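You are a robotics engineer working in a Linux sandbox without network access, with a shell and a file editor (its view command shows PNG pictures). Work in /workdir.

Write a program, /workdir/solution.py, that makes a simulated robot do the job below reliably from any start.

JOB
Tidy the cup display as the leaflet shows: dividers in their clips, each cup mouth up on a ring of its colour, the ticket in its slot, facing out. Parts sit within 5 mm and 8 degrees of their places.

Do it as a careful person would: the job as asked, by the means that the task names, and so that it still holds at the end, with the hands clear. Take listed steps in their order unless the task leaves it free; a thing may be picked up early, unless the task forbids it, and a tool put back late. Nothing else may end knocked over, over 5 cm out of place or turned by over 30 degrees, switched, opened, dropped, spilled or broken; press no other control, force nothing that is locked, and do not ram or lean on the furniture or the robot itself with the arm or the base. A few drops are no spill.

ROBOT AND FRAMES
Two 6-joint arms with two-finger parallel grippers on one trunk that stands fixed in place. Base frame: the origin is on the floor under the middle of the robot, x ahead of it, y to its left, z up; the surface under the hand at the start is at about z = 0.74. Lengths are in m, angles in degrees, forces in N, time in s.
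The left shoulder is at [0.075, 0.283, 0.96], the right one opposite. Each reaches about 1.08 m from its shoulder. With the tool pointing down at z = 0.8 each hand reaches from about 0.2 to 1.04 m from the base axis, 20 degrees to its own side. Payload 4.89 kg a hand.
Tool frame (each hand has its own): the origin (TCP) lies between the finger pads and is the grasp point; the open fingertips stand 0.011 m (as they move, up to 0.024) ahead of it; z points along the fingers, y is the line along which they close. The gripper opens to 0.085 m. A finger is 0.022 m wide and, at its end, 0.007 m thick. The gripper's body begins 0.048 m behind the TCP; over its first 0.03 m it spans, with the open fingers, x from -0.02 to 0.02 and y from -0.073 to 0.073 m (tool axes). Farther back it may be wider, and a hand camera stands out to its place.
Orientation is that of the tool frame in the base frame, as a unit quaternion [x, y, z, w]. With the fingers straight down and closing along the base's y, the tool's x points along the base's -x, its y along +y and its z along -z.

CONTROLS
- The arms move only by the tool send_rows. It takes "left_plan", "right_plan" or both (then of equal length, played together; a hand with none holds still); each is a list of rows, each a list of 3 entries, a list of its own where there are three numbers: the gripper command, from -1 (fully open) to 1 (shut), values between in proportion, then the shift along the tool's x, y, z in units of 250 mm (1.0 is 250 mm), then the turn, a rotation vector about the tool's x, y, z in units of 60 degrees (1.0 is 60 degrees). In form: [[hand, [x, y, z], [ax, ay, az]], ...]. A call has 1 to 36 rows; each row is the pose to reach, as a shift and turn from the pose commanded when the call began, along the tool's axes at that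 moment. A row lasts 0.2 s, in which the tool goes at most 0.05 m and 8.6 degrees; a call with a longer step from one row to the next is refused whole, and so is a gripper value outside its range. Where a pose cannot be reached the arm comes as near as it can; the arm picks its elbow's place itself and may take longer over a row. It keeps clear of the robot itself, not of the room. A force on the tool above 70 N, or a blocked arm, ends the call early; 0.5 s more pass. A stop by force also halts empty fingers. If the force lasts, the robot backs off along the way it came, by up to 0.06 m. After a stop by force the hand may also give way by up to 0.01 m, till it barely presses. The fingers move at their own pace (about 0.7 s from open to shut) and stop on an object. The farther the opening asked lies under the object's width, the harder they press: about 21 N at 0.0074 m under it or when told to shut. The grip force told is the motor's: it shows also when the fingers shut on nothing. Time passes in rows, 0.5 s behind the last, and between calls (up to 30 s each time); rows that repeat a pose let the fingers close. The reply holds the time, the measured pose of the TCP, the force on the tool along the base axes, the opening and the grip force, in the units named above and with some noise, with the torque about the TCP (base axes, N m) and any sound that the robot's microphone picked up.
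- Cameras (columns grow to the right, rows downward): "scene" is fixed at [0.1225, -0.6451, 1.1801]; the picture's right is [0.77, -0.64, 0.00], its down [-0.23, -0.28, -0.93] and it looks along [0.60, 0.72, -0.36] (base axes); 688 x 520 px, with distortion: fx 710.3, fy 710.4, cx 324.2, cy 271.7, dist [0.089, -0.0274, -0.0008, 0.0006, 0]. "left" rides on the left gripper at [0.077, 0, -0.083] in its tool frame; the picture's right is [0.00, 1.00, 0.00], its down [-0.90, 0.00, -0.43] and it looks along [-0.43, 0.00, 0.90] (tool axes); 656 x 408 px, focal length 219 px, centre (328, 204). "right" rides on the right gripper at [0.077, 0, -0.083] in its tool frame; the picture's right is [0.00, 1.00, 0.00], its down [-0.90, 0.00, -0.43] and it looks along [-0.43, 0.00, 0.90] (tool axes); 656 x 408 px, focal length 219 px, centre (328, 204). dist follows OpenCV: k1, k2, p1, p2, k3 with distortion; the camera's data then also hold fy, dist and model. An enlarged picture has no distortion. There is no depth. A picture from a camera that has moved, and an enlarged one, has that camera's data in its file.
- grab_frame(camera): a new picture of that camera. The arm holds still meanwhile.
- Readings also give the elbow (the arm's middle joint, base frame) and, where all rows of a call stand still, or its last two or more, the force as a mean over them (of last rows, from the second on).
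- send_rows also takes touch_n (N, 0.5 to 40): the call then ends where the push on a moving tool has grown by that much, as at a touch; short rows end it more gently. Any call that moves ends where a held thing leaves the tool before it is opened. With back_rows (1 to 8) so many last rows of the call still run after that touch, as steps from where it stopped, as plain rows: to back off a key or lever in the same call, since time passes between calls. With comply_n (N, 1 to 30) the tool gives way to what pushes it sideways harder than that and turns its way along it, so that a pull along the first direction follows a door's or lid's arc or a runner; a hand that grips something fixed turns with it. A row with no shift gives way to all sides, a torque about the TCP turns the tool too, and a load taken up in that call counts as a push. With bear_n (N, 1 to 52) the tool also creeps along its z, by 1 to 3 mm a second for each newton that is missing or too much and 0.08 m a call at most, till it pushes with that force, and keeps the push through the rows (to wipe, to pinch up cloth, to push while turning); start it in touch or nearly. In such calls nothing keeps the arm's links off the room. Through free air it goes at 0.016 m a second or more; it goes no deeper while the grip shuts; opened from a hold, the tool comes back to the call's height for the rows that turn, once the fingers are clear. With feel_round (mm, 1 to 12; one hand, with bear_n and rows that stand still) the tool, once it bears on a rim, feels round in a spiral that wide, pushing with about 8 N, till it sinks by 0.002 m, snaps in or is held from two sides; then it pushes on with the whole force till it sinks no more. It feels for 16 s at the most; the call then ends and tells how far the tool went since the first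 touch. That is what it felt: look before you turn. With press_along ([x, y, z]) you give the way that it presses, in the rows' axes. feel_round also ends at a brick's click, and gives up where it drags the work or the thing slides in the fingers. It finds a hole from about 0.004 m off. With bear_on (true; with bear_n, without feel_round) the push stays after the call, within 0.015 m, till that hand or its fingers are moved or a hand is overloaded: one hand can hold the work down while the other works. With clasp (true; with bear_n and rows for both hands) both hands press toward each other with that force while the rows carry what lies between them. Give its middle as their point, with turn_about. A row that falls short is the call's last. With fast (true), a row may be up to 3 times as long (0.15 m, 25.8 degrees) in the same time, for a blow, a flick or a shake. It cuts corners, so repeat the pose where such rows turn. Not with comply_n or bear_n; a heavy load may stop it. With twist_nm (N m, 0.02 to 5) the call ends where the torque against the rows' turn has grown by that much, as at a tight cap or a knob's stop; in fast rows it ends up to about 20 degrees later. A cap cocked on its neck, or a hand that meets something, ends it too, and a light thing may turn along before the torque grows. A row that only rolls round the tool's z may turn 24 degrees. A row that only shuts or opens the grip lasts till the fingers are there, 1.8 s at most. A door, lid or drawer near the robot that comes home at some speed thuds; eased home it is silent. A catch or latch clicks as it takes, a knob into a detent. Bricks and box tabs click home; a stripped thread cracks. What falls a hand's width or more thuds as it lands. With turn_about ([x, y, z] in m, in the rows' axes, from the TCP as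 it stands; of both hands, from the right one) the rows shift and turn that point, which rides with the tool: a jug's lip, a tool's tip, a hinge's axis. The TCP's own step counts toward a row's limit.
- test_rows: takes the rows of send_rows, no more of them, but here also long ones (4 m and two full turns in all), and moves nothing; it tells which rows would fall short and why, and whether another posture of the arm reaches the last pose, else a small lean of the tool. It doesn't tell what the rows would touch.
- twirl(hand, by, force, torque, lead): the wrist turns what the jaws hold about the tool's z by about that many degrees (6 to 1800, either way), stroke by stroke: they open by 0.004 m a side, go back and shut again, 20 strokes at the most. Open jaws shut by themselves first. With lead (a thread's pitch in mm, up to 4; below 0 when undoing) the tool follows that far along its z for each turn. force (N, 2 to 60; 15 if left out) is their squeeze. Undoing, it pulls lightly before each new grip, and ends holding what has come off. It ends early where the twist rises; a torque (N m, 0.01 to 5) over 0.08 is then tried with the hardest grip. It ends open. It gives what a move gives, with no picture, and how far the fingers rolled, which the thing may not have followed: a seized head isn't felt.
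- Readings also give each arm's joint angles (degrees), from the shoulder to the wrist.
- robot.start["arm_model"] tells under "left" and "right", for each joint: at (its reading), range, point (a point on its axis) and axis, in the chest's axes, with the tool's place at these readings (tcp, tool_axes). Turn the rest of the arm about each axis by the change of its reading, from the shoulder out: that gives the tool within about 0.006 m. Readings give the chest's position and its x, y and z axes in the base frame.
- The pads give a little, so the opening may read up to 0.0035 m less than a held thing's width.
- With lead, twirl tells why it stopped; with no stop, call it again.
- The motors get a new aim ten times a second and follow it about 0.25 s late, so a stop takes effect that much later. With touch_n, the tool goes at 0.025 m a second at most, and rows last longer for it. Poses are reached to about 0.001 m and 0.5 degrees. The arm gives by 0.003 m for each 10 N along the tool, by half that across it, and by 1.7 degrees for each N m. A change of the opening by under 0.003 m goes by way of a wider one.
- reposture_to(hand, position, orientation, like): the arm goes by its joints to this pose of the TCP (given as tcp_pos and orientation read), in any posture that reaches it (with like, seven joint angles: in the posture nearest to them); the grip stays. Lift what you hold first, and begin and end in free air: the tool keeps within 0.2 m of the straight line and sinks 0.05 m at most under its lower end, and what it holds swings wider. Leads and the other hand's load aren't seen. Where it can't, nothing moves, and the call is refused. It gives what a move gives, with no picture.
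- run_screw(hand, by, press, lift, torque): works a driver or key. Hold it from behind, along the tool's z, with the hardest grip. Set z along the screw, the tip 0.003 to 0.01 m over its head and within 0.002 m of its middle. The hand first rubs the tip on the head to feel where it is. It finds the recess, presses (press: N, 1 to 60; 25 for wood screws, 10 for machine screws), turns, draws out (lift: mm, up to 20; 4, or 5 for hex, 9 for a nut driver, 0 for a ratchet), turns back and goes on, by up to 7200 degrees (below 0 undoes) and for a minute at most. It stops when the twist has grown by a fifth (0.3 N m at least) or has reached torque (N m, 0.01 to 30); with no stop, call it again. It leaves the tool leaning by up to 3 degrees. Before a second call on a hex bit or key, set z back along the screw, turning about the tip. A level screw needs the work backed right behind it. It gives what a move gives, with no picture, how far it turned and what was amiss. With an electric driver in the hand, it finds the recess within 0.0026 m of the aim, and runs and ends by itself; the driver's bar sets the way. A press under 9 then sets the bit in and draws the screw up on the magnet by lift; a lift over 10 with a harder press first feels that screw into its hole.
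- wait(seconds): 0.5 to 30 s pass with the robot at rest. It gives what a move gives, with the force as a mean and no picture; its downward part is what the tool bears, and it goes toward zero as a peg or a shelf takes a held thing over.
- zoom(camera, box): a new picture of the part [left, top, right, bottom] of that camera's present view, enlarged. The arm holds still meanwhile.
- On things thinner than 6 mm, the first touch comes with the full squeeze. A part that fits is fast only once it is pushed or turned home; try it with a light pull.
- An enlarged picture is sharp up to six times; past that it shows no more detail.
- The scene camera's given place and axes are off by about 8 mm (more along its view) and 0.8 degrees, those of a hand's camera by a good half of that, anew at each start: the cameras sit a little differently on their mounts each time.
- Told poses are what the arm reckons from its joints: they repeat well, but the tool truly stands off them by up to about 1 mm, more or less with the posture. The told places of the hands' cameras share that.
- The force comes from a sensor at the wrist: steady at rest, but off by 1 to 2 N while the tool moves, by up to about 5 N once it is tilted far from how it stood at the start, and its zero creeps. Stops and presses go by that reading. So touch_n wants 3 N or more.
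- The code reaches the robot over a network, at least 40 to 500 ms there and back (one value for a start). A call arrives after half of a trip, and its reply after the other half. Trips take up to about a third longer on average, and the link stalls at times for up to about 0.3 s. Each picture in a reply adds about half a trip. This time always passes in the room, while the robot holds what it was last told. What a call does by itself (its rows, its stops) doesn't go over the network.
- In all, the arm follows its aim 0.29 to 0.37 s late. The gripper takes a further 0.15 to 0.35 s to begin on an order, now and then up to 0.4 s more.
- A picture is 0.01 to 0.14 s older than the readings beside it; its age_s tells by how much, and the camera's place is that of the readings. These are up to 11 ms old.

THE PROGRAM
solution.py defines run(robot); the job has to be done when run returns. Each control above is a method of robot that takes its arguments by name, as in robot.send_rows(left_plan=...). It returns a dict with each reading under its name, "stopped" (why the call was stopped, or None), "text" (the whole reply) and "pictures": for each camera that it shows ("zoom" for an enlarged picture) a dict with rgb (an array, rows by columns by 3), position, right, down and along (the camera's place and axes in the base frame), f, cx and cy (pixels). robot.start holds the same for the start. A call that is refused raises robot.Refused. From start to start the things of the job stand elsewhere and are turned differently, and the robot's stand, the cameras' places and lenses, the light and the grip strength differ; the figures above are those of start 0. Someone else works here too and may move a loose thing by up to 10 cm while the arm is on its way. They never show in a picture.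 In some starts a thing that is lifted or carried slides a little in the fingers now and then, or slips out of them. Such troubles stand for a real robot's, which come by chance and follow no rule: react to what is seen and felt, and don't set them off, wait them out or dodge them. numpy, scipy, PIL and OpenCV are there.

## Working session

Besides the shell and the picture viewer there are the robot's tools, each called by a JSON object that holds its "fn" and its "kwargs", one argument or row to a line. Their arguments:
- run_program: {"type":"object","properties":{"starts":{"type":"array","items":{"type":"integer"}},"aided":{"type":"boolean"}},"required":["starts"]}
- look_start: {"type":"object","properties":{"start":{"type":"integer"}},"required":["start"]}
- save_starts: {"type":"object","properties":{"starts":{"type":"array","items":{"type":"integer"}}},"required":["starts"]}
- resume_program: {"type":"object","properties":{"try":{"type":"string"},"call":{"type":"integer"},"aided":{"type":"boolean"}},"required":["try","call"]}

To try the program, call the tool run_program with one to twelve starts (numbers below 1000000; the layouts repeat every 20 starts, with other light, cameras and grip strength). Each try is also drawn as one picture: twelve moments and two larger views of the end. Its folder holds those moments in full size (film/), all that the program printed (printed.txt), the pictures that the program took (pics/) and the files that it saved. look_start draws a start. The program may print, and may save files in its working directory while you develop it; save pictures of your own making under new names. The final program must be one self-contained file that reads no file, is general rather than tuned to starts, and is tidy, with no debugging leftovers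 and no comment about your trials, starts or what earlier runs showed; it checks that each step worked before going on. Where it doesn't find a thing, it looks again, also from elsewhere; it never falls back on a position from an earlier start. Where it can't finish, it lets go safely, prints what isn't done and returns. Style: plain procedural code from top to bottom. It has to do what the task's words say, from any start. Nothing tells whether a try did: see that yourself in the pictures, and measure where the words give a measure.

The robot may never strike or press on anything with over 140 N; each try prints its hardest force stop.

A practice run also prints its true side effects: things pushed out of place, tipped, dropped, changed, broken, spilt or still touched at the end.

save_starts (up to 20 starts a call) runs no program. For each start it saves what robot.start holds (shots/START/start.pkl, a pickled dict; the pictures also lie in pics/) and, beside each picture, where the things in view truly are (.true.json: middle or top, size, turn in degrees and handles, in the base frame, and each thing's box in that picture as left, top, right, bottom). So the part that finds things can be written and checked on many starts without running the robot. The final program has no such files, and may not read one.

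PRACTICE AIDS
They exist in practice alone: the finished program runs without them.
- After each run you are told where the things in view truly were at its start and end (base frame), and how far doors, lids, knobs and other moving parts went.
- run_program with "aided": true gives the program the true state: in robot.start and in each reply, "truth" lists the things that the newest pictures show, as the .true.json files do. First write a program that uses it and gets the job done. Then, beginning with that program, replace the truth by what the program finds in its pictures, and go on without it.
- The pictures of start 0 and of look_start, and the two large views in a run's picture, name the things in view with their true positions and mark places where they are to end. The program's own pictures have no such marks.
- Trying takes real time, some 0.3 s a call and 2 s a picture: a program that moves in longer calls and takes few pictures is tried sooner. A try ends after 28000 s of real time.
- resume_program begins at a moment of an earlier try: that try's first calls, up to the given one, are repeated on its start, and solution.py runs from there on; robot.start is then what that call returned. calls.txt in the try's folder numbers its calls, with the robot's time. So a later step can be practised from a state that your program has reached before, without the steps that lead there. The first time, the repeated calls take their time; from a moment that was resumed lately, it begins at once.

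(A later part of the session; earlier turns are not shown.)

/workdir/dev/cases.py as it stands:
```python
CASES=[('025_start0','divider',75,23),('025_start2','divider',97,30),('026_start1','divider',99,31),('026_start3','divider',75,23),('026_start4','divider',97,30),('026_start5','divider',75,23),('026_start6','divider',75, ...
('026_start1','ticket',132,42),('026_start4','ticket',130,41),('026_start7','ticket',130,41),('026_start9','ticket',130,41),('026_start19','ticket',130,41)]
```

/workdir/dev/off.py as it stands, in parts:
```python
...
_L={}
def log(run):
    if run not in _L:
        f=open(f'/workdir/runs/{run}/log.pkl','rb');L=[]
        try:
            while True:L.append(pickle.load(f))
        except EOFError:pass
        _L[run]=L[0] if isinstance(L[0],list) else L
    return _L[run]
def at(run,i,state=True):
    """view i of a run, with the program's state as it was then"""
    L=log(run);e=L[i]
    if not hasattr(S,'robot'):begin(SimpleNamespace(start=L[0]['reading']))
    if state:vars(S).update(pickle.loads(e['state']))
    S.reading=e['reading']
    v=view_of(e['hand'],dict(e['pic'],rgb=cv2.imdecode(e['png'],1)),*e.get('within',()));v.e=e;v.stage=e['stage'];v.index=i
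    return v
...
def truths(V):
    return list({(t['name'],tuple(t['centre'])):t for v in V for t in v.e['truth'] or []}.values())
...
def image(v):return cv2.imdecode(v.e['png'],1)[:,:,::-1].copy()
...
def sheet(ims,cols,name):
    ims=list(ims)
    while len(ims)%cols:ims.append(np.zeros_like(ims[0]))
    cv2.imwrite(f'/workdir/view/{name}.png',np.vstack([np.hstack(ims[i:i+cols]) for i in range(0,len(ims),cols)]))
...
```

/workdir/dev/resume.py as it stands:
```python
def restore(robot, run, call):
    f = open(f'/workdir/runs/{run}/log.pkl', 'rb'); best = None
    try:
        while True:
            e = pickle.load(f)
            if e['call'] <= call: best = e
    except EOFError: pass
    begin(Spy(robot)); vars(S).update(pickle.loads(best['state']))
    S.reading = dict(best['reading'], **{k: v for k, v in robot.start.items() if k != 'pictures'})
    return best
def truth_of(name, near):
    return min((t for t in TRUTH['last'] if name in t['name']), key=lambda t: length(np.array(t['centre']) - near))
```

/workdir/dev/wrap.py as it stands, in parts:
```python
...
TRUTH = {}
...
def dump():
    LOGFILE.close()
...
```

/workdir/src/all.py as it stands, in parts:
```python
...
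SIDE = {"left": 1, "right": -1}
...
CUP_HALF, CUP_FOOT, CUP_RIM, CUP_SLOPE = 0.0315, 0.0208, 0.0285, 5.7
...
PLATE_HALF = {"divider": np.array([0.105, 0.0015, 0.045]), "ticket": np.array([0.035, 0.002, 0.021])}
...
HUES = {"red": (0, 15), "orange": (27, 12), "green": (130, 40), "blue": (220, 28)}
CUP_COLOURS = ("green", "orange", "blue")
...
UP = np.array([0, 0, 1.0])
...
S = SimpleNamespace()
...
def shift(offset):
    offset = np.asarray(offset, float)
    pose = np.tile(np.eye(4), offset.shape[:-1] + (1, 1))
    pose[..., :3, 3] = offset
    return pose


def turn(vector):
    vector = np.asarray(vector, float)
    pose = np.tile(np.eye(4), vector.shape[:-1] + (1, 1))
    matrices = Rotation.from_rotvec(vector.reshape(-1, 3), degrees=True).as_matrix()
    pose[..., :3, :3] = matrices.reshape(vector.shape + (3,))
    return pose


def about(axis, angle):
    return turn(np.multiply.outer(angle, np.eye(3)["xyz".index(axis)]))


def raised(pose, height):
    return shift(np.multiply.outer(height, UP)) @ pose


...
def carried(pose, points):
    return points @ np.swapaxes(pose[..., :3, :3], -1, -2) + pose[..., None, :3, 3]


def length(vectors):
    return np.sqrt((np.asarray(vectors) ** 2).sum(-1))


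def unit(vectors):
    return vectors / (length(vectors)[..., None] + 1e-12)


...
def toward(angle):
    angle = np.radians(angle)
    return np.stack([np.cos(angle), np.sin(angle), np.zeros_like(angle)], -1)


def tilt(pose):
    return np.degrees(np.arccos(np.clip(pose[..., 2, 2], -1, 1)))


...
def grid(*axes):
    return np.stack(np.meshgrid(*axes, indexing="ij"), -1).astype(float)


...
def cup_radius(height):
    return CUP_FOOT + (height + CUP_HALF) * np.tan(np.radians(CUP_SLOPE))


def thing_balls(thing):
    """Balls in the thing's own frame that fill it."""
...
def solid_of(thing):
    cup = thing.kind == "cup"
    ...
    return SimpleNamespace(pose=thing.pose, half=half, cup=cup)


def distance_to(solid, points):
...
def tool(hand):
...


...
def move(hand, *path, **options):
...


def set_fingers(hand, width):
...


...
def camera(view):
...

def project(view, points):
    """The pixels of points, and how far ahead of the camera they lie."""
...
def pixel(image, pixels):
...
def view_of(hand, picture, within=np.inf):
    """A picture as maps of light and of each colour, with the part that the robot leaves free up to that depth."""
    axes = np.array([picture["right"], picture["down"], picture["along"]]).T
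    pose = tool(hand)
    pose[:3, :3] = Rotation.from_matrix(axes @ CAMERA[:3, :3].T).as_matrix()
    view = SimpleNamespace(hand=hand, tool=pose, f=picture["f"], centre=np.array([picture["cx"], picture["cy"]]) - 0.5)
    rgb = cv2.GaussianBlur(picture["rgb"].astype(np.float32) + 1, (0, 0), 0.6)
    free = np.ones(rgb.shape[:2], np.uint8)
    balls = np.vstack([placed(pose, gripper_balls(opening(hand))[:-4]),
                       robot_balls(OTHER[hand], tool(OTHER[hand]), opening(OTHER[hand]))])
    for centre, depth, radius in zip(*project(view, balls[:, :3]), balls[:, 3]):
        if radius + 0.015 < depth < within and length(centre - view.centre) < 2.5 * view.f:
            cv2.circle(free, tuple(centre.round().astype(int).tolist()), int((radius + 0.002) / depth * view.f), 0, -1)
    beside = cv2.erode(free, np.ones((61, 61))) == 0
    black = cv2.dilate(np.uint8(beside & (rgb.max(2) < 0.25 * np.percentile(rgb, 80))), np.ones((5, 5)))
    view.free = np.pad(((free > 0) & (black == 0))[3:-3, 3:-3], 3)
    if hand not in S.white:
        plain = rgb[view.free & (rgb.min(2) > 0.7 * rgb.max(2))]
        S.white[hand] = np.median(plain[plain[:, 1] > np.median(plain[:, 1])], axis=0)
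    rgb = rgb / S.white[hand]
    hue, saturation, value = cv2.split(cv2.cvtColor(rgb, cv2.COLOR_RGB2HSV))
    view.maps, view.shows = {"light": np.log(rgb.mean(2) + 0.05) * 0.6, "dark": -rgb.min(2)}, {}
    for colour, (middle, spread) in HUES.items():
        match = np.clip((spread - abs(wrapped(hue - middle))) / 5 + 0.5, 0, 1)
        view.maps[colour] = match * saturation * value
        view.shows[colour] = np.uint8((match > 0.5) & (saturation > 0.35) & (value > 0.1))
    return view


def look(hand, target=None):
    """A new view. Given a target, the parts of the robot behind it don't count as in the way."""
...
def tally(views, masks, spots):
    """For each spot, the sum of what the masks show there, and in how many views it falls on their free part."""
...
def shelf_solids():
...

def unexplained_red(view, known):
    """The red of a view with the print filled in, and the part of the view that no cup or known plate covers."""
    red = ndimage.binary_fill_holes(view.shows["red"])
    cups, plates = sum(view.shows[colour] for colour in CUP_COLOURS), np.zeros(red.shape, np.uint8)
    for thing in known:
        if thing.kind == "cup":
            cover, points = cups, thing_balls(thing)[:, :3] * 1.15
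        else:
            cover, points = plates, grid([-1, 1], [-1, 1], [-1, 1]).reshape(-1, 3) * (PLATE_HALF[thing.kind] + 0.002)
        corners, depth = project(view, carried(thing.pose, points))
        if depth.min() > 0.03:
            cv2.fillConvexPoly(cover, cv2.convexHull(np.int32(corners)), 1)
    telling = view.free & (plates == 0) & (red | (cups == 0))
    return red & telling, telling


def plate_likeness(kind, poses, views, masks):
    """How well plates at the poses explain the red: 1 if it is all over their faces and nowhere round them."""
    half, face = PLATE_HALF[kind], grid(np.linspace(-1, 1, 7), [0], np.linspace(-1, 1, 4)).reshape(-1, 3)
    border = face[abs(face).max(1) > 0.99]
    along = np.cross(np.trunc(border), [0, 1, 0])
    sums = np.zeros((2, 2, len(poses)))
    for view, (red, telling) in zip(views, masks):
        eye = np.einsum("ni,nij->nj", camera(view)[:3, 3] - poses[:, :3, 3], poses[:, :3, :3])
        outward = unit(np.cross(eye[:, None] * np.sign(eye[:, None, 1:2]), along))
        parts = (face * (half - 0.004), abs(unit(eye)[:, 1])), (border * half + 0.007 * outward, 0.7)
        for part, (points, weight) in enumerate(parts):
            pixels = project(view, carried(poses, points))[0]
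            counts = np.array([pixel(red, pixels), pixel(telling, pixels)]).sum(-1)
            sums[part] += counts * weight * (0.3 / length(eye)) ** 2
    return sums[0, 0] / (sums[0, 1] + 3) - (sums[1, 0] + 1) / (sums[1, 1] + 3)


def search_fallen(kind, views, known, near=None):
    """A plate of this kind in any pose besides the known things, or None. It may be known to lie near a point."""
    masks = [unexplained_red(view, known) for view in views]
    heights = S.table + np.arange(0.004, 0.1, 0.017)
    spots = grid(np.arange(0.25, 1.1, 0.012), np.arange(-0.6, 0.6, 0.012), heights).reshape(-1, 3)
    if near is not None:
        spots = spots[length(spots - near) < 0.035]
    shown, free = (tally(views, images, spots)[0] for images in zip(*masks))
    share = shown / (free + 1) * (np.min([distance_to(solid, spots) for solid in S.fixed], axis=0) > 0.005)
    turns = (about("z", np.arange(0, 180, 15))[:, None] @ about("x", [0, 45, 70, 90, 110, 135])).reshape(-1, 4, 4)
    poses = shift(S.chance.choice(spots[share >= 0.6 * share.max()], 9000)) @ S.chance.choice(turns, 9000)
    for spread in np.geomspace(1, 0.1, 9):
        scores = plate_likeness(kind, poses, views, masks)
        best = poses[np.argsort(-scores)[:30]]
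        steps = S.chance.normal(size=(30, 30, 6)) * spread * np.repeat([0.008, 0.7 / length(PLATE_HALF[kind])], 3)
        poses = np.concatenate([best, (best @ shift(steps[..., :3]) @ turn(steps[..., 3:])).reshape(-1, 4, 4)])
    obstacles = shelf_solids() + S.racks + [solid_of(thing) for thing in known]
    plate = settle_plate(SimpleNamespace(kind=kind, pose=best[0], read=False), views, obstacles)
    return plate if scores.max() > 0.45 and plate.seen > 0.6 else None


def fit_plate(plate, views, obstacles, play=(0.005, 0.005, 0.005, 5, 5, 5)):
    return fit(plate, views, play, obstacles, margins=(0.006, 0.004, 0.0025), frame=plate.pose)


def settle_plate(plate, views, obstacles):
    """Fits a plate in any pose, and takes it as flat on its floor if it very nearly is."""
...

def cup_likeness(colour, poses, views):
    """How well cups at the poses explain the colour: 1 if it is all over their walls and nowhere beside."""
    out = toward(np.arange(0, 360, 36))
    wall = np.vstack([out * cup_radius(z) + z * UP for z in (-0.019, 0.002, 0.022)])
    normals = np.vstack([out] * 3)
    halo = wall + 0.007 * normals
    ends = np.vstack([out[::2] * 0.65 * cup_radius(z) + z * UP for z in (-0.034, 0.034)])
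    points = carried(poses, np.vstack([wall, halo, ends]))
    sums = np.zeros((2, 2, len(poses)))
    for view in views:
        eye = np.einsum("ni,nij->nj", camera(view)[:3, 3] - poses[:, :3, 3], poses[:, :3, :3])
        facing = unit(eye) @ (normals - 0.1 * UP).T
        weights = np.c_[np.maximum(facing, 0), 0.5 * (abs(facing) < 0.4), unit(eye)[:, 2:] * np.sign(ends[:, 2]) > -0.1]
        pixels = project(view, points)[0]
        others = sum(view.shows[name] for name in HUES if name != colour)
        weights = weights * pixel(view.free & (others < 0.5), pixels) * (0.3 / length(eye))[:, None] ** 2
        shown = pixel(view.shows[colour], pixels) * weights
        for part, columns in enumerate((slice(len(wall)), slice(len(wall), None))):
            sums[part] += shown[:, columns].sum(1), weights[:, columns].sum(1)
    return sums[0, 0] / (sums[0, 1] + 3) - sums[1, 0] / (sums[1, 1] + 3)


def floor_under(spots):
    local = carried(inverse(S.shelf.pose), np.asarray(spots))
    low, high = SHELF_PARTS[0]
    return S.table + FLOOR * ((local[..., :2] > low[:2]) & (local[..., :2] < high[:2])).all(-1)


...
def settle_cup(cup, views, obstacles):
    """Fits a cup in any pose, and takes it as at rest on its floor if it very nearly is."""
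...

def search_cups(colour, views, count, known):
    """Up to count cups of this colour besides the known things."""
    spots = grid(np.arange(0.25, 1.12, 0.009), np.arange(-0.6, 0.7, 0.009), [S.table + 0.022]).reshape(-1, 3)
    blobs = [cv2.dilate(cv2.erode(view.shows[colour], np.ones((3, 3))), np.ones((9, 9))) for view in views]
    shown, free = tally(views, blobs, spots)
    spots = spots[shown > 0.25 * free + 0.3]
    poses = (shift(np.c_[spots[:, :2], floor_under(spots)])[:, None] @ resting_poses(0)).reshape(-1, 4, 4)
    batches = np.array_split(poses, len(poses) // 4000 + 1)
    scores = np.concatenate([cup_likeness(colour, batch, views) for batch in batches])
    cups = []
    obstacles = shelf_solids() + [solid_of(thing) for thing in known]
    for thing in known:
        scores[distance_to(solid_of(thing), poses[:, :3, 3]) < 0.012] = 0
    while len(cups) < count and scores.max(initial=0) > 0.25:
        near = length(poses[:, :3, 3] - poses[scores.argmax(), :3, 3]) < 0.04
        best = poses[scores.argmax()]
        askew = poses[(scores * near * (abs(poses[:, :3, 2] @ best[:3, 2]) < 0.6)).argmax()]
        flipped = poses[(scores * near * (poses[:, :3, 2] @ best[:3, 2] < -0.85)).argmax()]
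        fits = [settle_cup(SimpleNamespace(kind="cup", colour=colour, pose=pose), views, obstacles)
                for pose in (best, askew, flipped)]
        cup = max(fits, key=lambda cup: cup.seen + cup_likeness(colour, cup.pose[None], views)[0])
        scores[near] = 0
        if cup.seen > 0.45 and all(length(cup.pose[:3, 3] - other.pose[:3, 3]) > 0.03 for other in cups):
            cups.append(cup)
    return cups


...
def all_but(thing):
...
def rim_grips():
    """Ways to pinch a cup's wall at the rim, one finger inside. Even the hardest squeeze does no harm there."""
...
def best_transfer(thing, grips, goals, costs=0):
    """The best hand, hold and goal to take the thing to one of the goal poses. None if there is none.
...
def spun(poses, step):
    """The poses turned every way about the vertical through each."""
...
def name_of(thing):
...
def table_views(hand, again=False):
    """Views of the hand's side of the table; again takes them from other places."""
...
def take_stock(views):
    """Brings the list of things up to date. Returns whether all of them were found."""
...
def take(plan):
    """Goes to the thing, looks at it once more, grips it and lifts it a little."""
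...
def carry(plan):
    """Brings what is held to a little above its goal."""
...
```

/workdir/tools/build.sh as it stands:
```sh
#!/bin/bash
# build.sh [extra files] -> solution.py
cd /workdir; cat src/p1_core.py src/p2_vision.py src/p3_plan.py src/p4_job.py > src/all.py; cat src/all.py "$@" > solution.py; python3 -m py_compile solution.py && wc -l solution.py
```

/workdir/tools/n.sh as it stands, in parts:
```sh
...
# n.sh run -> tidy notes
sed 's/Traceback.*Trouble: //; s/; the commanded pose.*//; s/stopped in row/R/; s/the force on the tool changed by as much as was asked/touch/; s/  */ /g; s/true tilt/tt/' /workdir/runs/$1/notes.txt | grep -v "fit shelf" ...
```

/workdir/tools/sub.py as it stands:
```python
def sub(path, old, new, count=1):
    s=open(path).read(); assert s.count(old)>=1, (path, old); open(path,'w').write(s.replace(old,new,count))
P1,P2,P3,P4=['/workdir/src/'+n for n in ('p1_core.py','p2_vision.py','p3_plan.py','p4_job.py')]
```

View /workdir/view/a.png

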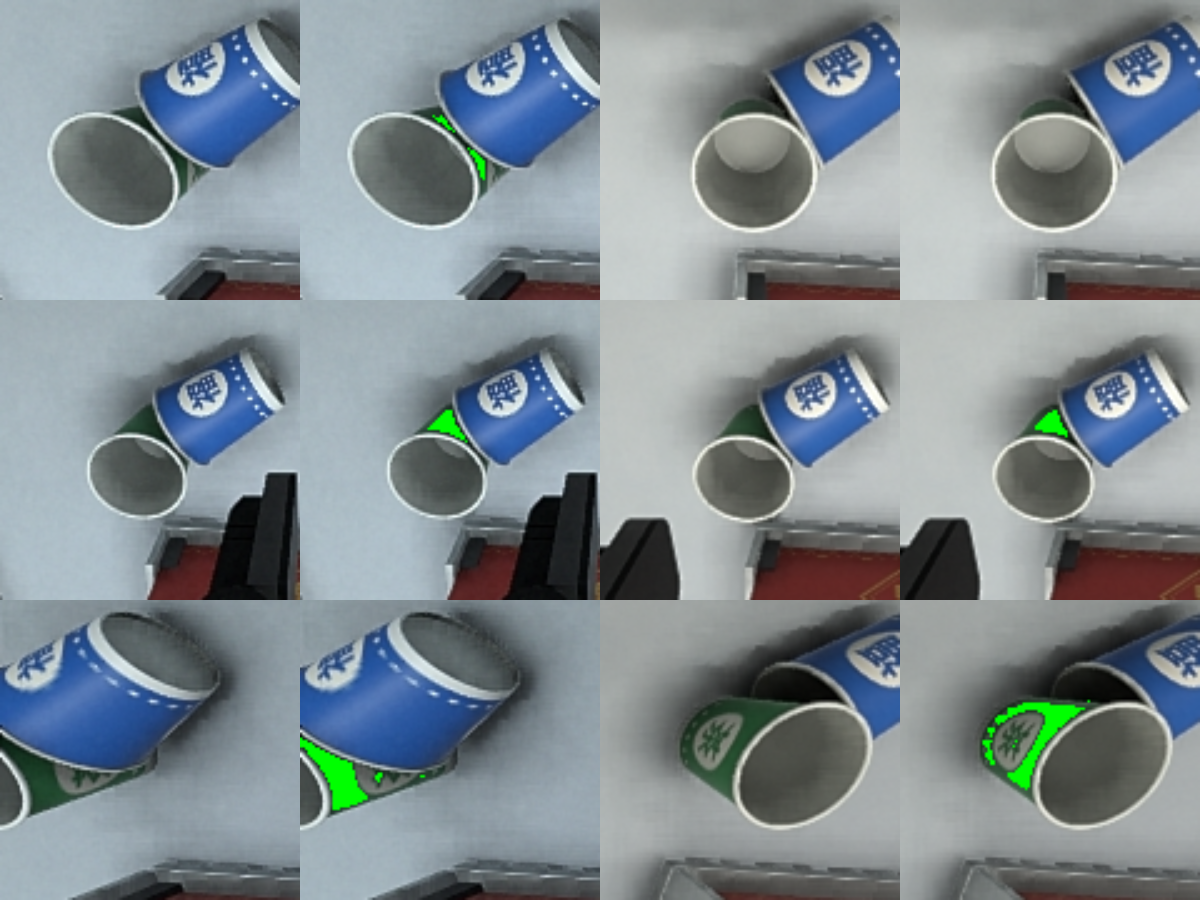

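```bash
cd /workdir && cat > dev/groups.py <<'E'
from off import *
import off
def groups(run):
    L=log(run);out=[];cur=[]
    for i,e in enumerate(L):
        if e['stage']=='table_views' and i>21: cur.append(i)
        elif cur: out.append(cur);cur=[]
    if cur: out.append(cur)
    return out
def scene(run,g):
    L=log(run);V=[at(run,i) for i in g]
    at(run,min(g[-1]+1,len(L)-1))
    return V
def forget(run): off._L.pop(run,None)
E
cat > dev/t32.py <<'E'
from groups import *
rows=[]
for run in sorted(p.split('/')[-1] for p in glob.glob('/workdir/runs/03[24]_*')+glob.glob('/workdir/runs/027_*')):
    for g in groups(run)[:3]:
        g=g[:20]
        V=scene(run,g)
        for c in CUP_COLOURS:
            blobs = [cv2.dilate(cv2.erode(view.shows[c], np.ones((3, 3))), np.ones((9, 9))) for view in V]
            for t in S.things:
                if name_of(t)==c+' cup':
                    s,f=tally(V,blobs,np.array([[*t.pose[:2,3],S.table+0.022]])).ravel()
                    rows.append((run,g[0],len(g),c,round(float(tilt(t.pose))),np.round(t.pose[:3,3],2).tolist(),s,f,round(float(cup_likeness(c,t.pose[None],V)[0]),2)))
    forget(run)
print(len(rows))
up=[r for r in rows if r[4]<10 and r[5][2]<0.777]
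print('upright on table',len(up),'like pct',np.percentile([r[-1] for r in up],[0,5,25,50]))
for r in sorted(up,key=lambda r:r[-1])[:8]:print(r)
up=[r for r in rows if r[4]<10 and r[5][2]>0.777]
print('upright on shelf',len(up),'like pct',np.percentile([r[-1] for r in up],[0,5,25,50]), 'tally fails',sum(r[6]<=0.25*r[7]+0.3 for r in up))
up=[r for r in rows if r[4]>10]
print('lying',len(up),'like pct',np.percentile([r[-1] for r in up],[0,5,25,50]), 'tally fails',sum(r[6]<=0.25*r[7]+0.3 for r in up))
E
cd dev && time python3 t32.py; python3 - <<'E'
import sys; sys.path.insert(0,'/workdir/dev')
from groups import *
run='034_start133'
for g in groups(run)[:4]:
    print(g[0],[(np.round(t['centre'],3).tolist(),t['tilt']) for t in truths([at(run,k) for k in g]) if 'green paper' in t['name']])
E
sed -n '70,92p' /workdir/runs/034_start133/notes.txt | sed 's/Traceback.*Trouble: //' | cut -c1-170
```

```text
50 [([0.732, -0.008, 0.783], 0), ([0.834, 0.396, 0.765], 83), ([0.613, -0.018, 0.846], 0)]
71 [([0.732, -0.008, 0.783], 0), ([0.834, 0.396, 0.765], 83), ([0.61, 0.001, 0.787], 13)]
96 [([0.732, -0.008, 0.783], 0), ([0.834, 0.396, 0.765], 83), ([0.464, -0.03, 0.771], 0)]
134 [([0.732, -0.008, 0.783], 0), ([0.738, 0.058, 0.783], 0), ([0.464, -0.03, 0.771], 0)]
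[c162 v49 t309]    gripped 0.0048 30.1 under 0
[c164 v49 t313] ## INJECT green cup 6/14 [ 0.608 -0.02   0.888]
[c167 v49 t317] TROUBLE the green cup has left the fingers | 
[c191 v59 t366] STOCK False 11 [('divider', [0.561, 0.07, 0.797], 2), ('divider', [0.78, 0.053, 0.797], 0), ('ticket', [0.645, -0.291, 0.766], 0), ('green cup', [0.732, -
[c213 v69 t418] STOCK False 11 [('divider', [0.561, 0.07, 0.797], 2), ('divider', [0.779, 0.054, 0.798], 0), ('ticket', [0.645, -0.29, 0.767], 1), ('green cup', [0.732, -
[c213 v69 t418] == TAKE blue cup right lean 6 final 1 goal [0.598 0.001 0.783] tilt 0 score -0.1 at [599.6  -4.1 783.5] tilt 0.0 | err [-0.4 -0.1  0.5] true tilt 0 yaw -2
[c215 v70 t433]       fit cup seen 0.09/85 moved [1.6 1.2 0. ] 0.0
[c215 v70 t433] TROUBLE the blue cup is not where it was | 
[c239 v80 t484] STOCK False 11 [('divider', [0.559, 0.07, 0.797], 2), ('divider', [0.78, 0.053, 0.797], 0), ('ticket', [0.645, -0.291, 0.766], 1), ('green cup', [0.732, -
[c261 v90 t540] STOCK False 11 [('divider', [0.559, 0.07, 0.797], 2), ('divider', [0.78, 0.053, 0.797], 0), ('ticket', [0.645, -0.291, 0.767], 0), ('green cup', [0.732, -
[c261 v90 t540] == TAKE blue cup left lean 90 final 0 goal [0.436 0.014 0.765] tilt 83 score -18.6 at [595.6  50.9 777. ] tilt 83.0 | err [-0.4 -1.1 -0. ] true tilt 83 ya
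[c265 v91 t559]       fit cup seen 0.83/35 moved [0.2 0.5 0. ] 0.1
[c273 v92 t570]       fit cup seen 0.90/31 moved [-2.6  1.7 -1.3] 1.9
[c273 v92 t570]    gripped 0.0672 0.2 under -3.5
[c276 v93 t575]       fit cup seen 0.94/33 moved [-2.7  1.2 -1.2] 1.7
[c278 v93 t578]    letgo 0.0672 1.0 [1.2 0.7 0.2] [ 0.4  0.2 -0.4]
[c281 v94 t581]       fit cup seen 0.92/36 moved [-3.   1.7  0. ] 0.1
[c281 v94 t581]    done at [433.1  15.8 765. ] tilt 83.0 | err [ 0.1 -0.2 -0. ] true tilt 83 yaw 24.0 [-3.   1.7  0. ]
[c281 v94 t581] == TAKE blue cup left lean 46 final 0 goal [0.436 0.014 0.771] tilt 0 score -5.2 at [433.1  15.8 765. ] tilt 83.0 | err [ 0.1 -0.2 -0. ] true tilt 83 yaw 
[c283 v95 t588]       fit cup seen 0.89/36 moved [-0.  -0.2  0. ] 0.4
[c285 v95 t590]    !! stopped in row 2 (left hand): the force on the tool changed by as much as was asked; the commanded pose now lies on the row's line, as far along as 
[c285 v95 t592] TROUBLE a move of the left hand ended early (stopped in row 2 (left hand): the force on the tool changed by as much as was asked; the commanded pose now l
[c309 v105 t642] STOCK False 11 [('divider', [0.559, 0.07, 0.797], 2), ('divider', [0.78, 0.053, 0.797], 0), ('ticket', [0.645, -0.291, 0.766], 0), ('green cup', [0.732, Traceback (most recent call last):
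  File "/workdir/dev/t32.py", line 4, in <module>
    for g in groups(run)[:3]:
             ~~~~~~^^^^^
  File "/workdir/dev/groups.py", line 4, in groups
    L=log(run);out=[];cur=[]
  File "/workdir/dev/off.py", line 9, in log
    f=open(f'/workdir/runs/{run}/log.pkl','rb');L=[]
FileNotFoundError: [Errno 2] No such file or directory: '/workdir/runs/027_start51/log.pkl'

real	0m0.599s
user	0m0.632s
sys	0m0.090s
```

```bash
cd /workdir/dev && sed -i "s/+glob.glob('\/workdir\/runs\/027_\*')//" t32.py && time python3 t32.py
```

```text
310
upright on table 40 like pct [0.    0.173 0.347 0.44 ]
('034_start138', 22, 1, 'orange', 0, [0.89, 0.48, 0.77], np.float32(0.0), np.float32(0.0), 0.0)
('034_start138', 22, 1, 'blue', 0, [0.68, -0.11, 0.77], np.float32(0.0), np.float32(1.0), 0.03)
('034_start138', 22, 1, 'green', 0, [0.72, 0.26, 0.77], np.float32(1.0), np.float32(1.0), 0.18)
('032_start107', 22, 10, 'green', 0, [0.66, 0.31, 0.77], np.float32(1.0), np.float32(3.0), 0.24)
('032_start102', 23, 10, 'green', 0, [0.41, 0.06, 0.77], np.float32(2.0), np.float32(4.0), 0.27)
('034_start121', 37, 10, 'green', 0, [0.66, 0.13, 0.77], np.float32(4.0), np.float32(8.0), 0.31)
('034_start135', 22, 10, 'green', 0, [0.7, 0.26, 0.77], np.float32(3.0), np.float32(5.0), 0.31)
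('034_start121', 51, 10, 'green', 0, [0.66, 0.13, 0.77], np.float32(4.0), np.float32(8.0), 0.32)
upright on shelf 92 like pct [0.04  0.115 0.188 0.28 ] tally fails 30
lying 178 like pct [0.    0.487 0.67  0.75 ] tally fails 6
real	0m29.847s
user	0m26.065s
sys	0m1.111s
```

```bash
cd /workdir && head -5 runs/034_start123/notes.txt | cut -c1-700; cat dev/run_prop.py | head -40; sed -n '38,48p' runs/034_start123/calls.txt | cut -c1-150
```

```text
[c0 v1 t0]       fit shelf seen 1.00/432 moved [0.4 0.8 0. ] 0.1
[c0 v1 t0]       fit shelf seen 1.00/432 moved [-0.8 -0.1  0. ] 0.3
[c42 v21 t90] calib 0.14873360050429804 [ 0.6178 -0.0335  0.7527] 2.7334595889078304
[c42 v21 t90] STOCK True 12 [('divider', [0.665, -0.345, 0.791], 0), ('divider', [0.665, -0.3, 0.792], 0), ('ticket', [0.646, -0.39, 0.768], 1), ('green cup', [0.552, -0.231, 0.766], 83), ('green cup', [0.828, 0.274, 0.766], 83), ('green cup', [0.642, 0.16, 0.772], 0), ('orange cup', [0.753, -0.221, 0.766], 83), ('orange cup', [0.736, 0.159, 0.766], 83), ('orange cup', [0.497, 0.39, 0.772], 0), ('blue cup', [0.511, 0.151, 0.766], 83), ('blue cup', [0.614, 0.297, 0.766], 83), ('blue cup', [0.657, -0.22, 0.772], 0)]
[c42 v21 t90] == TAKE divider right lean 0 final 1 goal [0.613 0.077 0.798] tilt 0 score -0.3 at [ 665.  -300.   791.6] tilt 0.3 | err [0.  0.  0.6] true tilt 0 yaw 0.0
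def run(robot):
    restore(robot, '034_start121', 88)
    S.holding = None
    hand = 'left'
    plate = min((t for t in S.things if t.kind == 'divider'), key=lambda t: t.pose[2, 3])
    g0 = min(prop_grips(plate), key=lambda g: abs(plate.pose @ g.pose - tool(hand)).sum())
    spot, across = edge_spots(plate, (0,))[0]; print(spot[:3,3])
    flip = 0 if (g0.hold[:3, 0] @ spot[:3, 0]) > 0 else 180
    import json
    for v in json.load(open('/workdir/dev/variants.json')):
        v = SimpleNamespace(**dict(dict(w=0.085, gap=0.001, close=0.01, more=0, push=0, bear=10, slant=88.5, swingbear=None), **v), name=v)
        grip = edge_grip(plate, spot, across, v.slant, v.w, shift(-0.0011 * UP) @ about('z', flip), 0)
        set_fingers(hand, v.w)
        follow(hand, [raised(tool(hand), 0.02), raised(plate.pose @ grip.pose, 0.06)] * 1)
        found = fit_plate(plate, [look(hand)], hiding(plate), [0.003, 0, 0.005, 0, 2, 0])
        plate.pose = flat = found.pose
        err = np.round((flat[:3, 3] - truth_of('divider', flat[:3, 3])['centre']) * 1000, 1)
        inward = (flat @ grip.hinge)[:3, 2]
        goal = shift((0.0025 - v.gap) * inward) @ flat @ grip.pose
        move(hand, raised(goal, 0.02)); follow(hand, [goal], touch_n=5)
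        send(hand, [tool(hand)] * 5, bear_n=v.bear)
        set_fingers(hand, v.w - v.close)
        a = f"open {opening(hand)} sq {squeeze(hand)} F {wrist_force(hand)} T {np.array(S.reading[hand + '_wrist_torque']) @ (flat @ grip.hinge)[:3, 0]:.2f}"
        angles = np.linspace(0, 25, 11)[1:]
        S.width[hand] -= v.more
        st = send(hand, shift(np.outer(np.minimum(angles / 4, 1) * v.push, inward)) @ flat @ swung(grip, angles) @ inverse(flat) @ tool(hand), **({'bear_n': v.swingbear} if v.swingbear else {}))
        S.robot.grab_frame(camera=hand)
        t = truth_of('divider', flat[:3, 3])
        print(v.name, err, a, '=>', (st or 'ok')[:17], t['tilt'], opening(hand), squeeze(hand), wrist_force(hand))
        if not st:
            send(hand, flat @ swung(grip, -angles) @ inverse(flat) @ tool(hand))
    dump()
38 82.5 s grab_frame
39 86.2 s send_rows
40 86.4 s grab_frame
41 90.0 s send_rows
42 90.3 s grab_frame
43 110.0 s send_rows
44 110.2 s grab_frame
45 111.5 s send_rows
46 114.4 s send_rows
47 116.1 s send_rows
48 117.5 s send_rows
```

```bash
cd /workdir && cat > dev/run_nest.py <<'E'
def run(robot):
    restore(robot, '034_start123', 42)
    up = [t for t in S.things if t.kind == 'cup' and t.pose[2, 2] > 0.95]
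    top, low = [next(t for t in up if t.colour == c) for c in ('orange', 'green')]
    plan = best_transfer(top, rim_grips(), spun(raised(low.pose, 0.075), 10))
    take(plan); carry(plan)
    set_fingers(plan.hand, 0.012); S.holding = None
    move(plan.hand, raised(tool(plan.hand), 0.05)); S.things = all_but(top)
    look(plan.hand)
    print([(t['name'], t['centre'], t['tilt']) for t in TRUTH['last'] if 'paper cup' in t['name'] and length(np.array(t['centre'])[:2] - low.pose[:2, 3]) < 0.06])
    S.stage = 'table_views'
    V = [view for again in (False, True) for hand in SIDE for view in table_views(hand, again)]
    take_stock(V)
    S.stage = 'x'; look('left')
    dump()
E
tools/build.sh dev/wrap.py dev/spies.py dev/resume.py dev/run_nest.py
```

```text
2127 solution.py
```

{"fn": "resume_program", "kwargs": {
  "try": "034_start123",
  "call": 42,
  "aided": true
}}

```text
start 123: the program crashed; ended at 90 s after 0 calls; force stops 0; side effects: none; picture: runs/042_start123/film.png
truly, at the start (base frame, m): cup display shelf middle [0.609, -0.034, 0.766], turned -87.0 degrees; shelf divider middle [0.665, -0.3, 0.791], turned 0.0 degrees; shelf divider middle [0.665, -0.345, 0.791], turned 0.0 degrees; cup price ticket middle [0.645, -0.39, 0.767], turned -180.0 degrees; blue paper cup middle [0.512, 0.151, 0.765], turned -87.0 degrees; orange paper cup middle [0.496, 0.389, 0.771], turned 15.0 degrees; green paper cup middle [0.642, 0.16, 0.771], turned -52.0 degrees; blue paper cup middle [0.614, 0.297, 0.765], turned -129.0 degrees; orange paper cup middle [0.735, 0.16, 0.765], turned 2.0 degrees; green paper cup middle [0.829, 0.275, 0.765], turned -100.0 degrees; green paper cup middle [0.552, -0.231, 0.765], turned -112.0 degrees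; blue paper cup middle [0.657, -0.22, 0.771], turned -20.0 degrees; orange paper cup middle [0.753, -0.221, 0.765], turned 93.0 degrees; name plate middle [0.555, -0.56, 0.764], turned -90.0 degrees; top rail middle [0.645, -0.59, 0.758], turned -90.0 degrees; figure cassette middle [0.74, -0.59, 0.796], turned -90.0 degrees
truly, at the end (base frame, m): cup display shelf middle [0.609, -0.034, 0.766], turned -87.0 degrees; shelf divider middle [0.665, -0.3, 0.791], turned 0.0 degrees; shelf divider middle [0.665, -0.345, 0.791], turned 0.0 degrees; cup price ticket middle [0.645, -0.39, 0.767], turned -180.0 degrees; blue paper cup middle [0.512, 0.151, 0.765], turned -87.0 degrees; orange paper cup middle [0.496, 0.389, 0.771], turned 15.0 degrees; green paper cup middle [0.642, 0.16, 0.771], turned -52.0 degrees; blue paper cup middle [0.614, 0.297, 0.765], turned -129.0 degrees; orange paper cup middle [0.735, 0.16, 0.765], turned 2.0 degrees; green paper cup middle [0.829, 0.275, 0.765], turned -100.0 degrees; green paper cup middle [0.552, -0.231, 0.765], turned -112.0 degrees; blue paper cup middle [0.657, -0.22, 0.771], turned -20.0 degrees; orange paper cup middle [0.753, -0.221, 0.765], turned 93.0 degrees; display hook middle [0.534, 0.711, 0.779], turned -90.0 degrees; display hook middle [0.534, 0.763, 0.779], turned -90.0 degrees; figure cassette middle [0.74, -0.59, 0.796], turned -90.0 degrees
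Traceback (most recent call last):
  File "solution.py", line 2116, in run
    top, low = [next(t for t in up if t.colour == c) for c in ('orange', 'green')]
                ~~~~^^^^^^^^^^^^^^^^^^^^^^^^^^^^^^^^
StopIteration
```

```bash
cd /workdir && sed -i "s/'034_start123', 42)/'034_start123', 44); S.width = dict(left=OPEN, right=OPEN)/" dev/run_nest.py && tools/build.sh dev/wrap.py dev/spies.py dev/resume.py dev/run_nest.py
```

```text
2127 solution.py
```

{"fn": "resume_program", "kwargs": {
  "try": "034_start123",
  "call": 42,
  "aided": true
}}

```text
start 123: the program ran to its end; ended at 226 s after 56 calls; force stops 0; side effects: none; picture: runs/043_start123/film.png
truly, at the start (base frame, m): cup display shelf middle [0.609, -0.034, 0.766], turned -87.0 degrees; shelf divider middle [0.665, -0.3, 0.791], turned 0.0 degrees; shelf divider middle [0.665, -0.345, 0.791], turned 0.0 degrees; cup price ticket middle [0.645, -0.39, 0.767], turned -180.0 degrees; blue paper cup middle [0.512, 0.151, 0.765], turned -87.0 degrees; orange paper cup middle [0.496, 0.389, 0.771], turned 15.0 degrees; green paper cup middle [0.642, 0.16, 0.771], turned -52.0 degrees; blue paper cup middle [0.614, 0.297, 0.765], turned -129.0 degrees; orange paper cup middle [0.735, 0.16, 0.765], turned 2.0 degrees; green paper cup middle [0.829, 0.275, 0.765], turned -100.0 degrees; green paper cup middle [0.552, -0.231, 0.765], turned -112.0 degrees; blue paper cup middle [0.657, -0.22, 0.771], turned -20.0 degrees; orange paper cup middle [0.753, -0.221, 0.765], turned 93.0 degrees; name plate middle [0.555, -0.56, 0.764], turned -90.0 degrees; top rail middle [0.645, -0.59, 0.758], turned -90.0 degrees; figure cassette middle [0.74, -0.59, 0.796], turned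 -90.0 degrees
truly, at the end (base frame, m): cup display shelf middle [0.609, -0.034, 0.766], turned -87.0 degrees; shelf divider middle [0.665, -0.3, 0.791], turned 0.0 degrees; shelf divider middle [0.665, -0.345, 0.791], turned 0.0 degrees; cup price ticket middle [0.645, -0.39, 0.767], turned -180.0 degrees; blue paper cup middle [0.512, 0.151, 0.765], turned -87.0 degrees; orange paper cup middle [0.642, 0.154, 0.789], turned -19.0 degrees; green paper cup middle [0.642, 0.154, 0.771], turned -64.0 degrees; blue paper cup middle [0.614, 0.297, 0.765], turned -129.0 degrees; orange paper cup middle [0.735, 0.16, 0.765], turned 2.0 degrees; green paper cup middle [0.829, 0.275, 0.765], turned -100.0 degrees; green paper cup middle [0.552, -0.231, 0.765], turned -112.0 degrees; blue paper cup middle [0.657, -0.22, 0.771], turned -20.0 degrees; orange paper cup middle [0.753, -0.221, 0.765], turned 93.0 degrees; figure cassette middle [0.74, -0.59, 0.796], turned -90.0 degrees; top rail middle [0.645, -0.59, 0.758], turned -90.0 degrees; display hook middle [0.534, 0.711, 0.779], turned -90.0 degrees
[('orange paper cup', [0.642, 0.154, 0.789], 0), ('green paper cup', [0.642, 0.154, 0.771], 0)]
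```

```bash
cd /workdir/dev && grep STOCK ../runs/043_start123/notes.txt | cut -c1-700; cat > t33.py <<'E'
from off import *
ims=[]
def rims(v):
    rgb=cv2.GaussianBlur(cv2.imdecode(v.e['png'],1).astype(np.float32)+1,(0,0),0.6)/S.white[v.hand]
    w=np.log(rgb.min(2)+0.05)
    return cv2.morphologyEx(w,cv2.MORPH_TOPHAT,np.ones((7,7)))
for run,idx,p in (('043_start123',(2,3,4,5),[0.642,0.154,0.79]),('034_start133',(134,139,144,140),[0.4635,-0.031,0.7715]),('034_start133',(53,58,55,61),[0.613,-0.018,0.83])):
  for i in idx:
    v=at(run,i); c=project(v,np.array(p))[0].astype(int); x,y=np.clip(c[0],70,586),np.clip(c[1],70,338)
    im=image(v); r=rims(v); m=np.dstack([np.uint8(np.clip(r*800,0,255))]*3); m[r>0.12]=(0,0,255); m[~v.free]=(80,0,0)
    ims+= [cv2.resize(k[y-70:y+70,x-70:x+70],None,fx=1.6,fy=1.6) for k in (im,m)]
sheet(ims,6,'a')
E
python3 t33.py
```

```text
[c55 v21 t206] STOCK False 11 [('divider', [0.666, -0.345, 0.791], 0), ('divider', [0.665, -0.3, 0.791], 0), ('ticket', [0.645, -0.39, 0.768], 1), ('green cup', [0.552, -0.231, 0.766], 83), ('green cup', [0.828, 0.274, 0.766], 83), ('green cup', [0.643, 0.154, 0.772], 0), ('orange cup', [0.752, -0.221, 0.766], 83), ('orange cup', [0.735, 0.159, 0.766], 83), ('blue cup', [0.511, 0.151, 0.766], 83), ('blue cup', [0.614, 0.297, 0.766], 83), ('blue cup', [0.657, -0.22, 0.772], 0)]
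```

View /workdir/view/a.png

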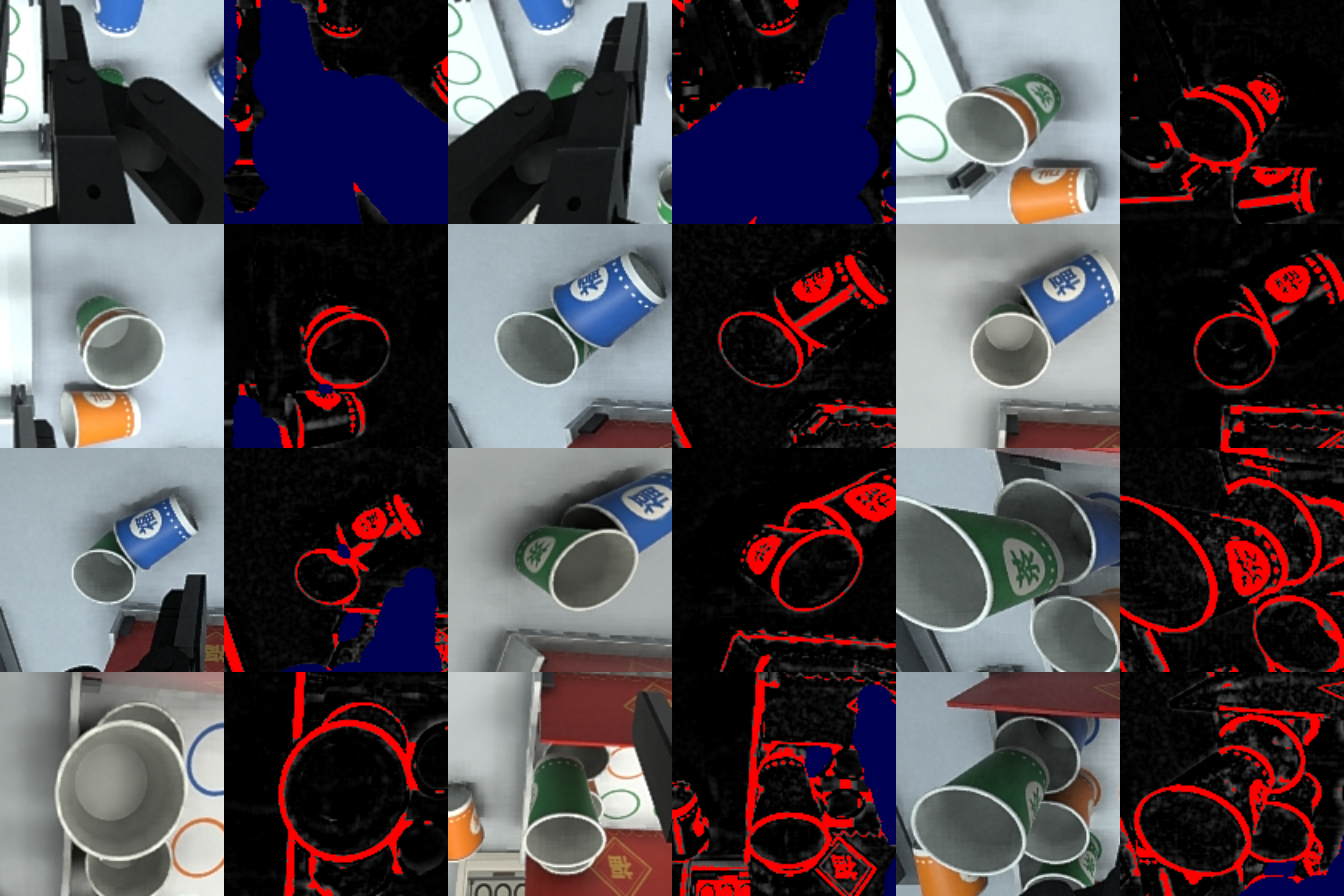

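```bash
cd /workdir && cp -r src src_043 && cat dev/t29.py && cat dev/t22.py | head -40 && python3 - <<'E'
import sys; sys.path.insert(0,'/workdir/tools')
from sub import *
sub(P2,'''        view.shows[colour] = np.uint8((match > 0.5) & (saturation > 0.35) & (value > 0.1))
    return view
''','''        view.shows[colour] = np.uint8((match > 0.5) & (saturation > 0.35) & (value > 0.1))
    ridges = cv2.morphologyEx(np.log(rgb.min(2) + 0.05), cv2.MORPH_TOPHAT, np.ones((7, 7)))
    view.rims = cv2.dilate(np.uint8(ridges > 0.12), np.ones((3, 3)))
    return view
''')
s=open(P2).read()
a=s.index('def unexplained_red'); b=s.index('def plate_likeness')
s=s[:a]+s[b:]
a=s.index('def search_fallen'); b=s.index('def fit_plate')
s=s[:a]+s[b:]
a=s.index('def cup_likeness'); b=s.index('def floor_under')
s=s[:a]+'''def cup_likeness(poses, views, masks):
    """How well cups at the poses explain the views: 1 if their rims show, and their colour on their walls only."""
    out, rim = toward(np.arange(0, 360, 36)), toward(np.arange(0, 360, 24)) * (CUP_RIM - 0.001) + CUP_HALF * UP
    wall = np.vstack([out * cup_radius(z) + z * UP for z in (-0.019, 0.002, 0.022)])
    normals = np.vstack([out] * 3)
    halo = wall + 0.007 * normals
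    ends = np.vstack([out[::2] * 0.65 * cup_radius(z) + z * UP for z in (-0.034, 0.034)])
    points = carried(poses, np.vstack([wall, halo, ends, rim]))
    sums = np.zeros((2, 2, len(poses)))
    for view, (coloured, telling) in zip(views, masks):
        eye = np.einsum("ni,nij->nj", camera(view)[:3, 3] - poses[:, :3, 3], poses[:, :3, :3])
        facing, nearness = unit(eye) @ (normals - 0.1 * UP).T, (0.3 / length(eye))[:, None] ** 2
        weights = np.c_[np.maximum(facing, 0), 0.5 * (abs(facing) < 0.4), unit(eye)[:, 2:] * np.sign(ends[:, 2]) > -0.1]
        pixels, rim_pixels = np.split(project(view, points)[0], [-len(rim)], 1)
        weights = weights * pixel(telling, pixels) * nearness
        shown = pixel(coloured, pixels) * weights
        for part, columns in enumerate((slice(len(wall)), slice(len(wall), None))):
            sums[part] += shown[:, columns].sum(1), weights[:, columns].sum(1)
        weights = 0.6 * np.maximum(unit(eye)[:, 2:], 0) * pixel(view.free, rim_pixels) * nearness
        sums[0] += (pixel(view.rims, rim_pixels) * weights).sum(1), weights.sum(1)
    return sums[0, 0] / (sums[0, 1] + 3) - sums[1, 0] / (sums[1, 1] + 3)


'''+s[b:]
a=s.index('def search_cups')
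s=s[:a]+'''# ---------------------------------------------------------------- finding things wherever they lie

def unexplained(view, colour, known):
    """Where a view shows a colour besides the known things, and the part of it that nothing else covers."""
    shown = ndimage.binary_fill_holes(view.shows[colour]) if colour == "red" else view.shows[colour] > 0
    unlike, alike = sum(view.shows[name] for name in HUES if name != colour), np.zeros(shown.shape, np.uint8)
    for thing in known:
        if thing.kind == "cup":
            points = thing_balls(thing)[:, :3] * 1.15
        else:
            points = grid([-1, 1], [-1, 1], [-1, 1]).reshape(-1, 3) * (PLATE_HALF[thing.kind] + 0.002)
        corners, depth = project(view, carried(thing.pose, points))
        if depth.min() > 0.03:
            cover = alike if getattr(thing, "colour", "red") == colour else unlike
            cv2.fillConvexPoly(cover, cv2.convexHull(np.int32(corners)), 1)
    telling = view.free & (alike == 0) & (shown | (unlike == 0))
    return shown & telling, telling


def spots_showing(views, masks, top):
    """Spots of the work area up to that height, and in what share of the views each falls on the masks."""
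    spots = grid(np.arange(0.25, 1.12, 0.011), np.arange(-0.6, 0.7, 0.011), S.table + np.arange(0.004, top, 0.015))
    spots = spots.reshape(-1, 3)
    spots = spots[np.min([distance_to(solid, spots) for solid in S.fixed if S.area] + [np.ones(len(spots))], axis=0) > 0.005]
    shown, free = (tally(views, images, spots)[0] for images in zip(*masks))
    return spots, shown / (free + 1)


def climb(likeness, spots, leans, size):
    """The pose that scores best, by random steps from guesses at the spots. Also gives its score."""
    turns = (about("z", np.arange(0, 360, 15))[:, None] @ about("x", leans)).reshape(-1, 4, 4)
    poses = shift(spots) @ S.chance.choice(turns, len(spots))
    for spread in np.geomspace(1, 0.1, 9):
        scores = likeness(poses)
        best = poses[np.argsort(-scores)[:30]]
        steps = S.chance.normal(size=(30, 30, 6)) * spread * np.repeat([0.008, 0.7 / size], 3)
        poses = np.concatenate([best, (best @ shift(steps[..., :3]) @ turn(steps[..., 3:])).reshape(-1, 4, 4)])
    return best[0], scores.max()


def search_fallen(kind, views, known, near=None):
    """A plate of this kind in any pose besides the known things, or None. It may be known to lie near a point."""
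    masks = [unexplained(view, "red", known) for view in views]
    spots, share = spots_showing(views, masks, 0.1)
    if near is not None:
        share[length(spots - near) > 0.035] = 0
    pose, score = climb(lambda poses: plate_likeness(kind, poses, views, masks),
                        S.chance.choice(spots[share >= 0.6 * share.max()], 9000),
                        [0, 45, 70, 90, 110, 135], length(PLATE_HALF[kind]))
    obstacles = shelf_solids() + S.racks + [solid_of(thing) for thing in known]
    plate = settle_plate(SimpleNamespace(kind=kind, pose=pose, read=False), views, obstacles)
    return plate if score > 0.45 and plate.seen > 0.6 else None


def search_cup(colour, views, known):
    """A cup of this colour in any pose besides the known things, also in or on another cup. None if none shows."""
    masks = [unexplained(view, colour, known) for view in views]
    blobs = [(cv2.dilate(cv2.erode(np.uint8(shown), np.ones((3, 3))), np.ones((13, 13))), free) for shown, free in masks]
    spots, share = spots_showing(views, [(blob & free, free) for blob, free in blobs], 0.13)
    odds = np.minimum(share, 1) ** 3 * (spots[:, 2] > S.table + 0.015) + 1e-9
    taken = np.array([thing.pose[:3, 3] for thing in known] + [np.zeros(3)])

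    def likeness(poses):
        return cup_likeness(poses, views, masks) * (length(poses[:, None, :3, 3] - taken).min(1) > 0.012)

    spots = S.chance.choice(spots, 6000, p=odds / odds.sum()) + S.chance.uniform(-0.006, 0.006, (6000, 3))
    pose, score = climb(likeness, spots, [0, 0, 35, 83, 83, 130, 180], 0.07)
    obstacles = shelf_solids() + [solid_of(thing) for thing in known]
    cup = settle_cup(SimpleNamespace(kind="cup", colour=colour, pose=pose), views, obstacles)
    cup.score = score
    return cup
'''
open(P2,'w').write(s)
E
tools/build.sh
```

```text
from off import *
import off
for run in ('032_start100','032_start107','032_start119','032_start104'):
    L=log(run); n=next(k for k,e in enumerate(L) if e['stage'] not in ('','shelf_views','table_views'))
    end=pickle.loads(L[n]['state'])
    V=load(run,n); S.fixed=[]
    close=[v for v in V if v.stage=='shelf_views']; wide=[v for v in V if v.stage=='table_views']
    S.shelf=max([s for s in map(search_shelf,V[:2]) if s],key=lambda s:s.likeness); face_shelf(V[:2])
    c=calibrate(close); face_shelf(close); S.ring_colours=ring_colours(close); S.leaflet=find_leaflet(close+wide); ok=take_stock(close+wide)
    T=truths(V)
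    print(run,n,round(c,2),ok,S.ring_colours==end['ring_colours'],abs(S.shelf.pose-end['shelf'].pose).max().round(5),abs(S.leaflet-end['leaflet']).max().round(5),
          [(round(t.seen,2),min(round(length(t.pose[:3,3]-u['centre'])*1000,1) for u in T)) for t in S.things].__repr__().replace('np.float64',''),flush=True)
    off._L.clear()
from off import *
from cases import CASES
for run,kind,call,i in [('032_start119','ticket',0,152),('032_start119','ticket',0,162),('032_start107','ticket',0,130),('032_start107','ticket',0,143),('032_start102','ticket',0,133)]+CASES:
    V=[at(run,k) for k in range(i,i+10)]
    for t in S.things:
        if t.kind!='cup': t.read=True
    t0=time.time(); old=list(S.things); take_stock(V)
    new=[t for t in S.things if t.kind==kind and not any(t is o for o in old)]
    T=[t for t in truths(V) if kind in t['name']]
    print(run,kind,len(S.things),[(round(p.seen,2),round(tilt(p.pose)),min((round(length(p.pose[:3,3]-t['centre'])*1000,1),t['tilt']) for t in T)) for p in new],round(time.time()-t0),flush=True)
    import off; off._L.clear()
2032 solution.py
```

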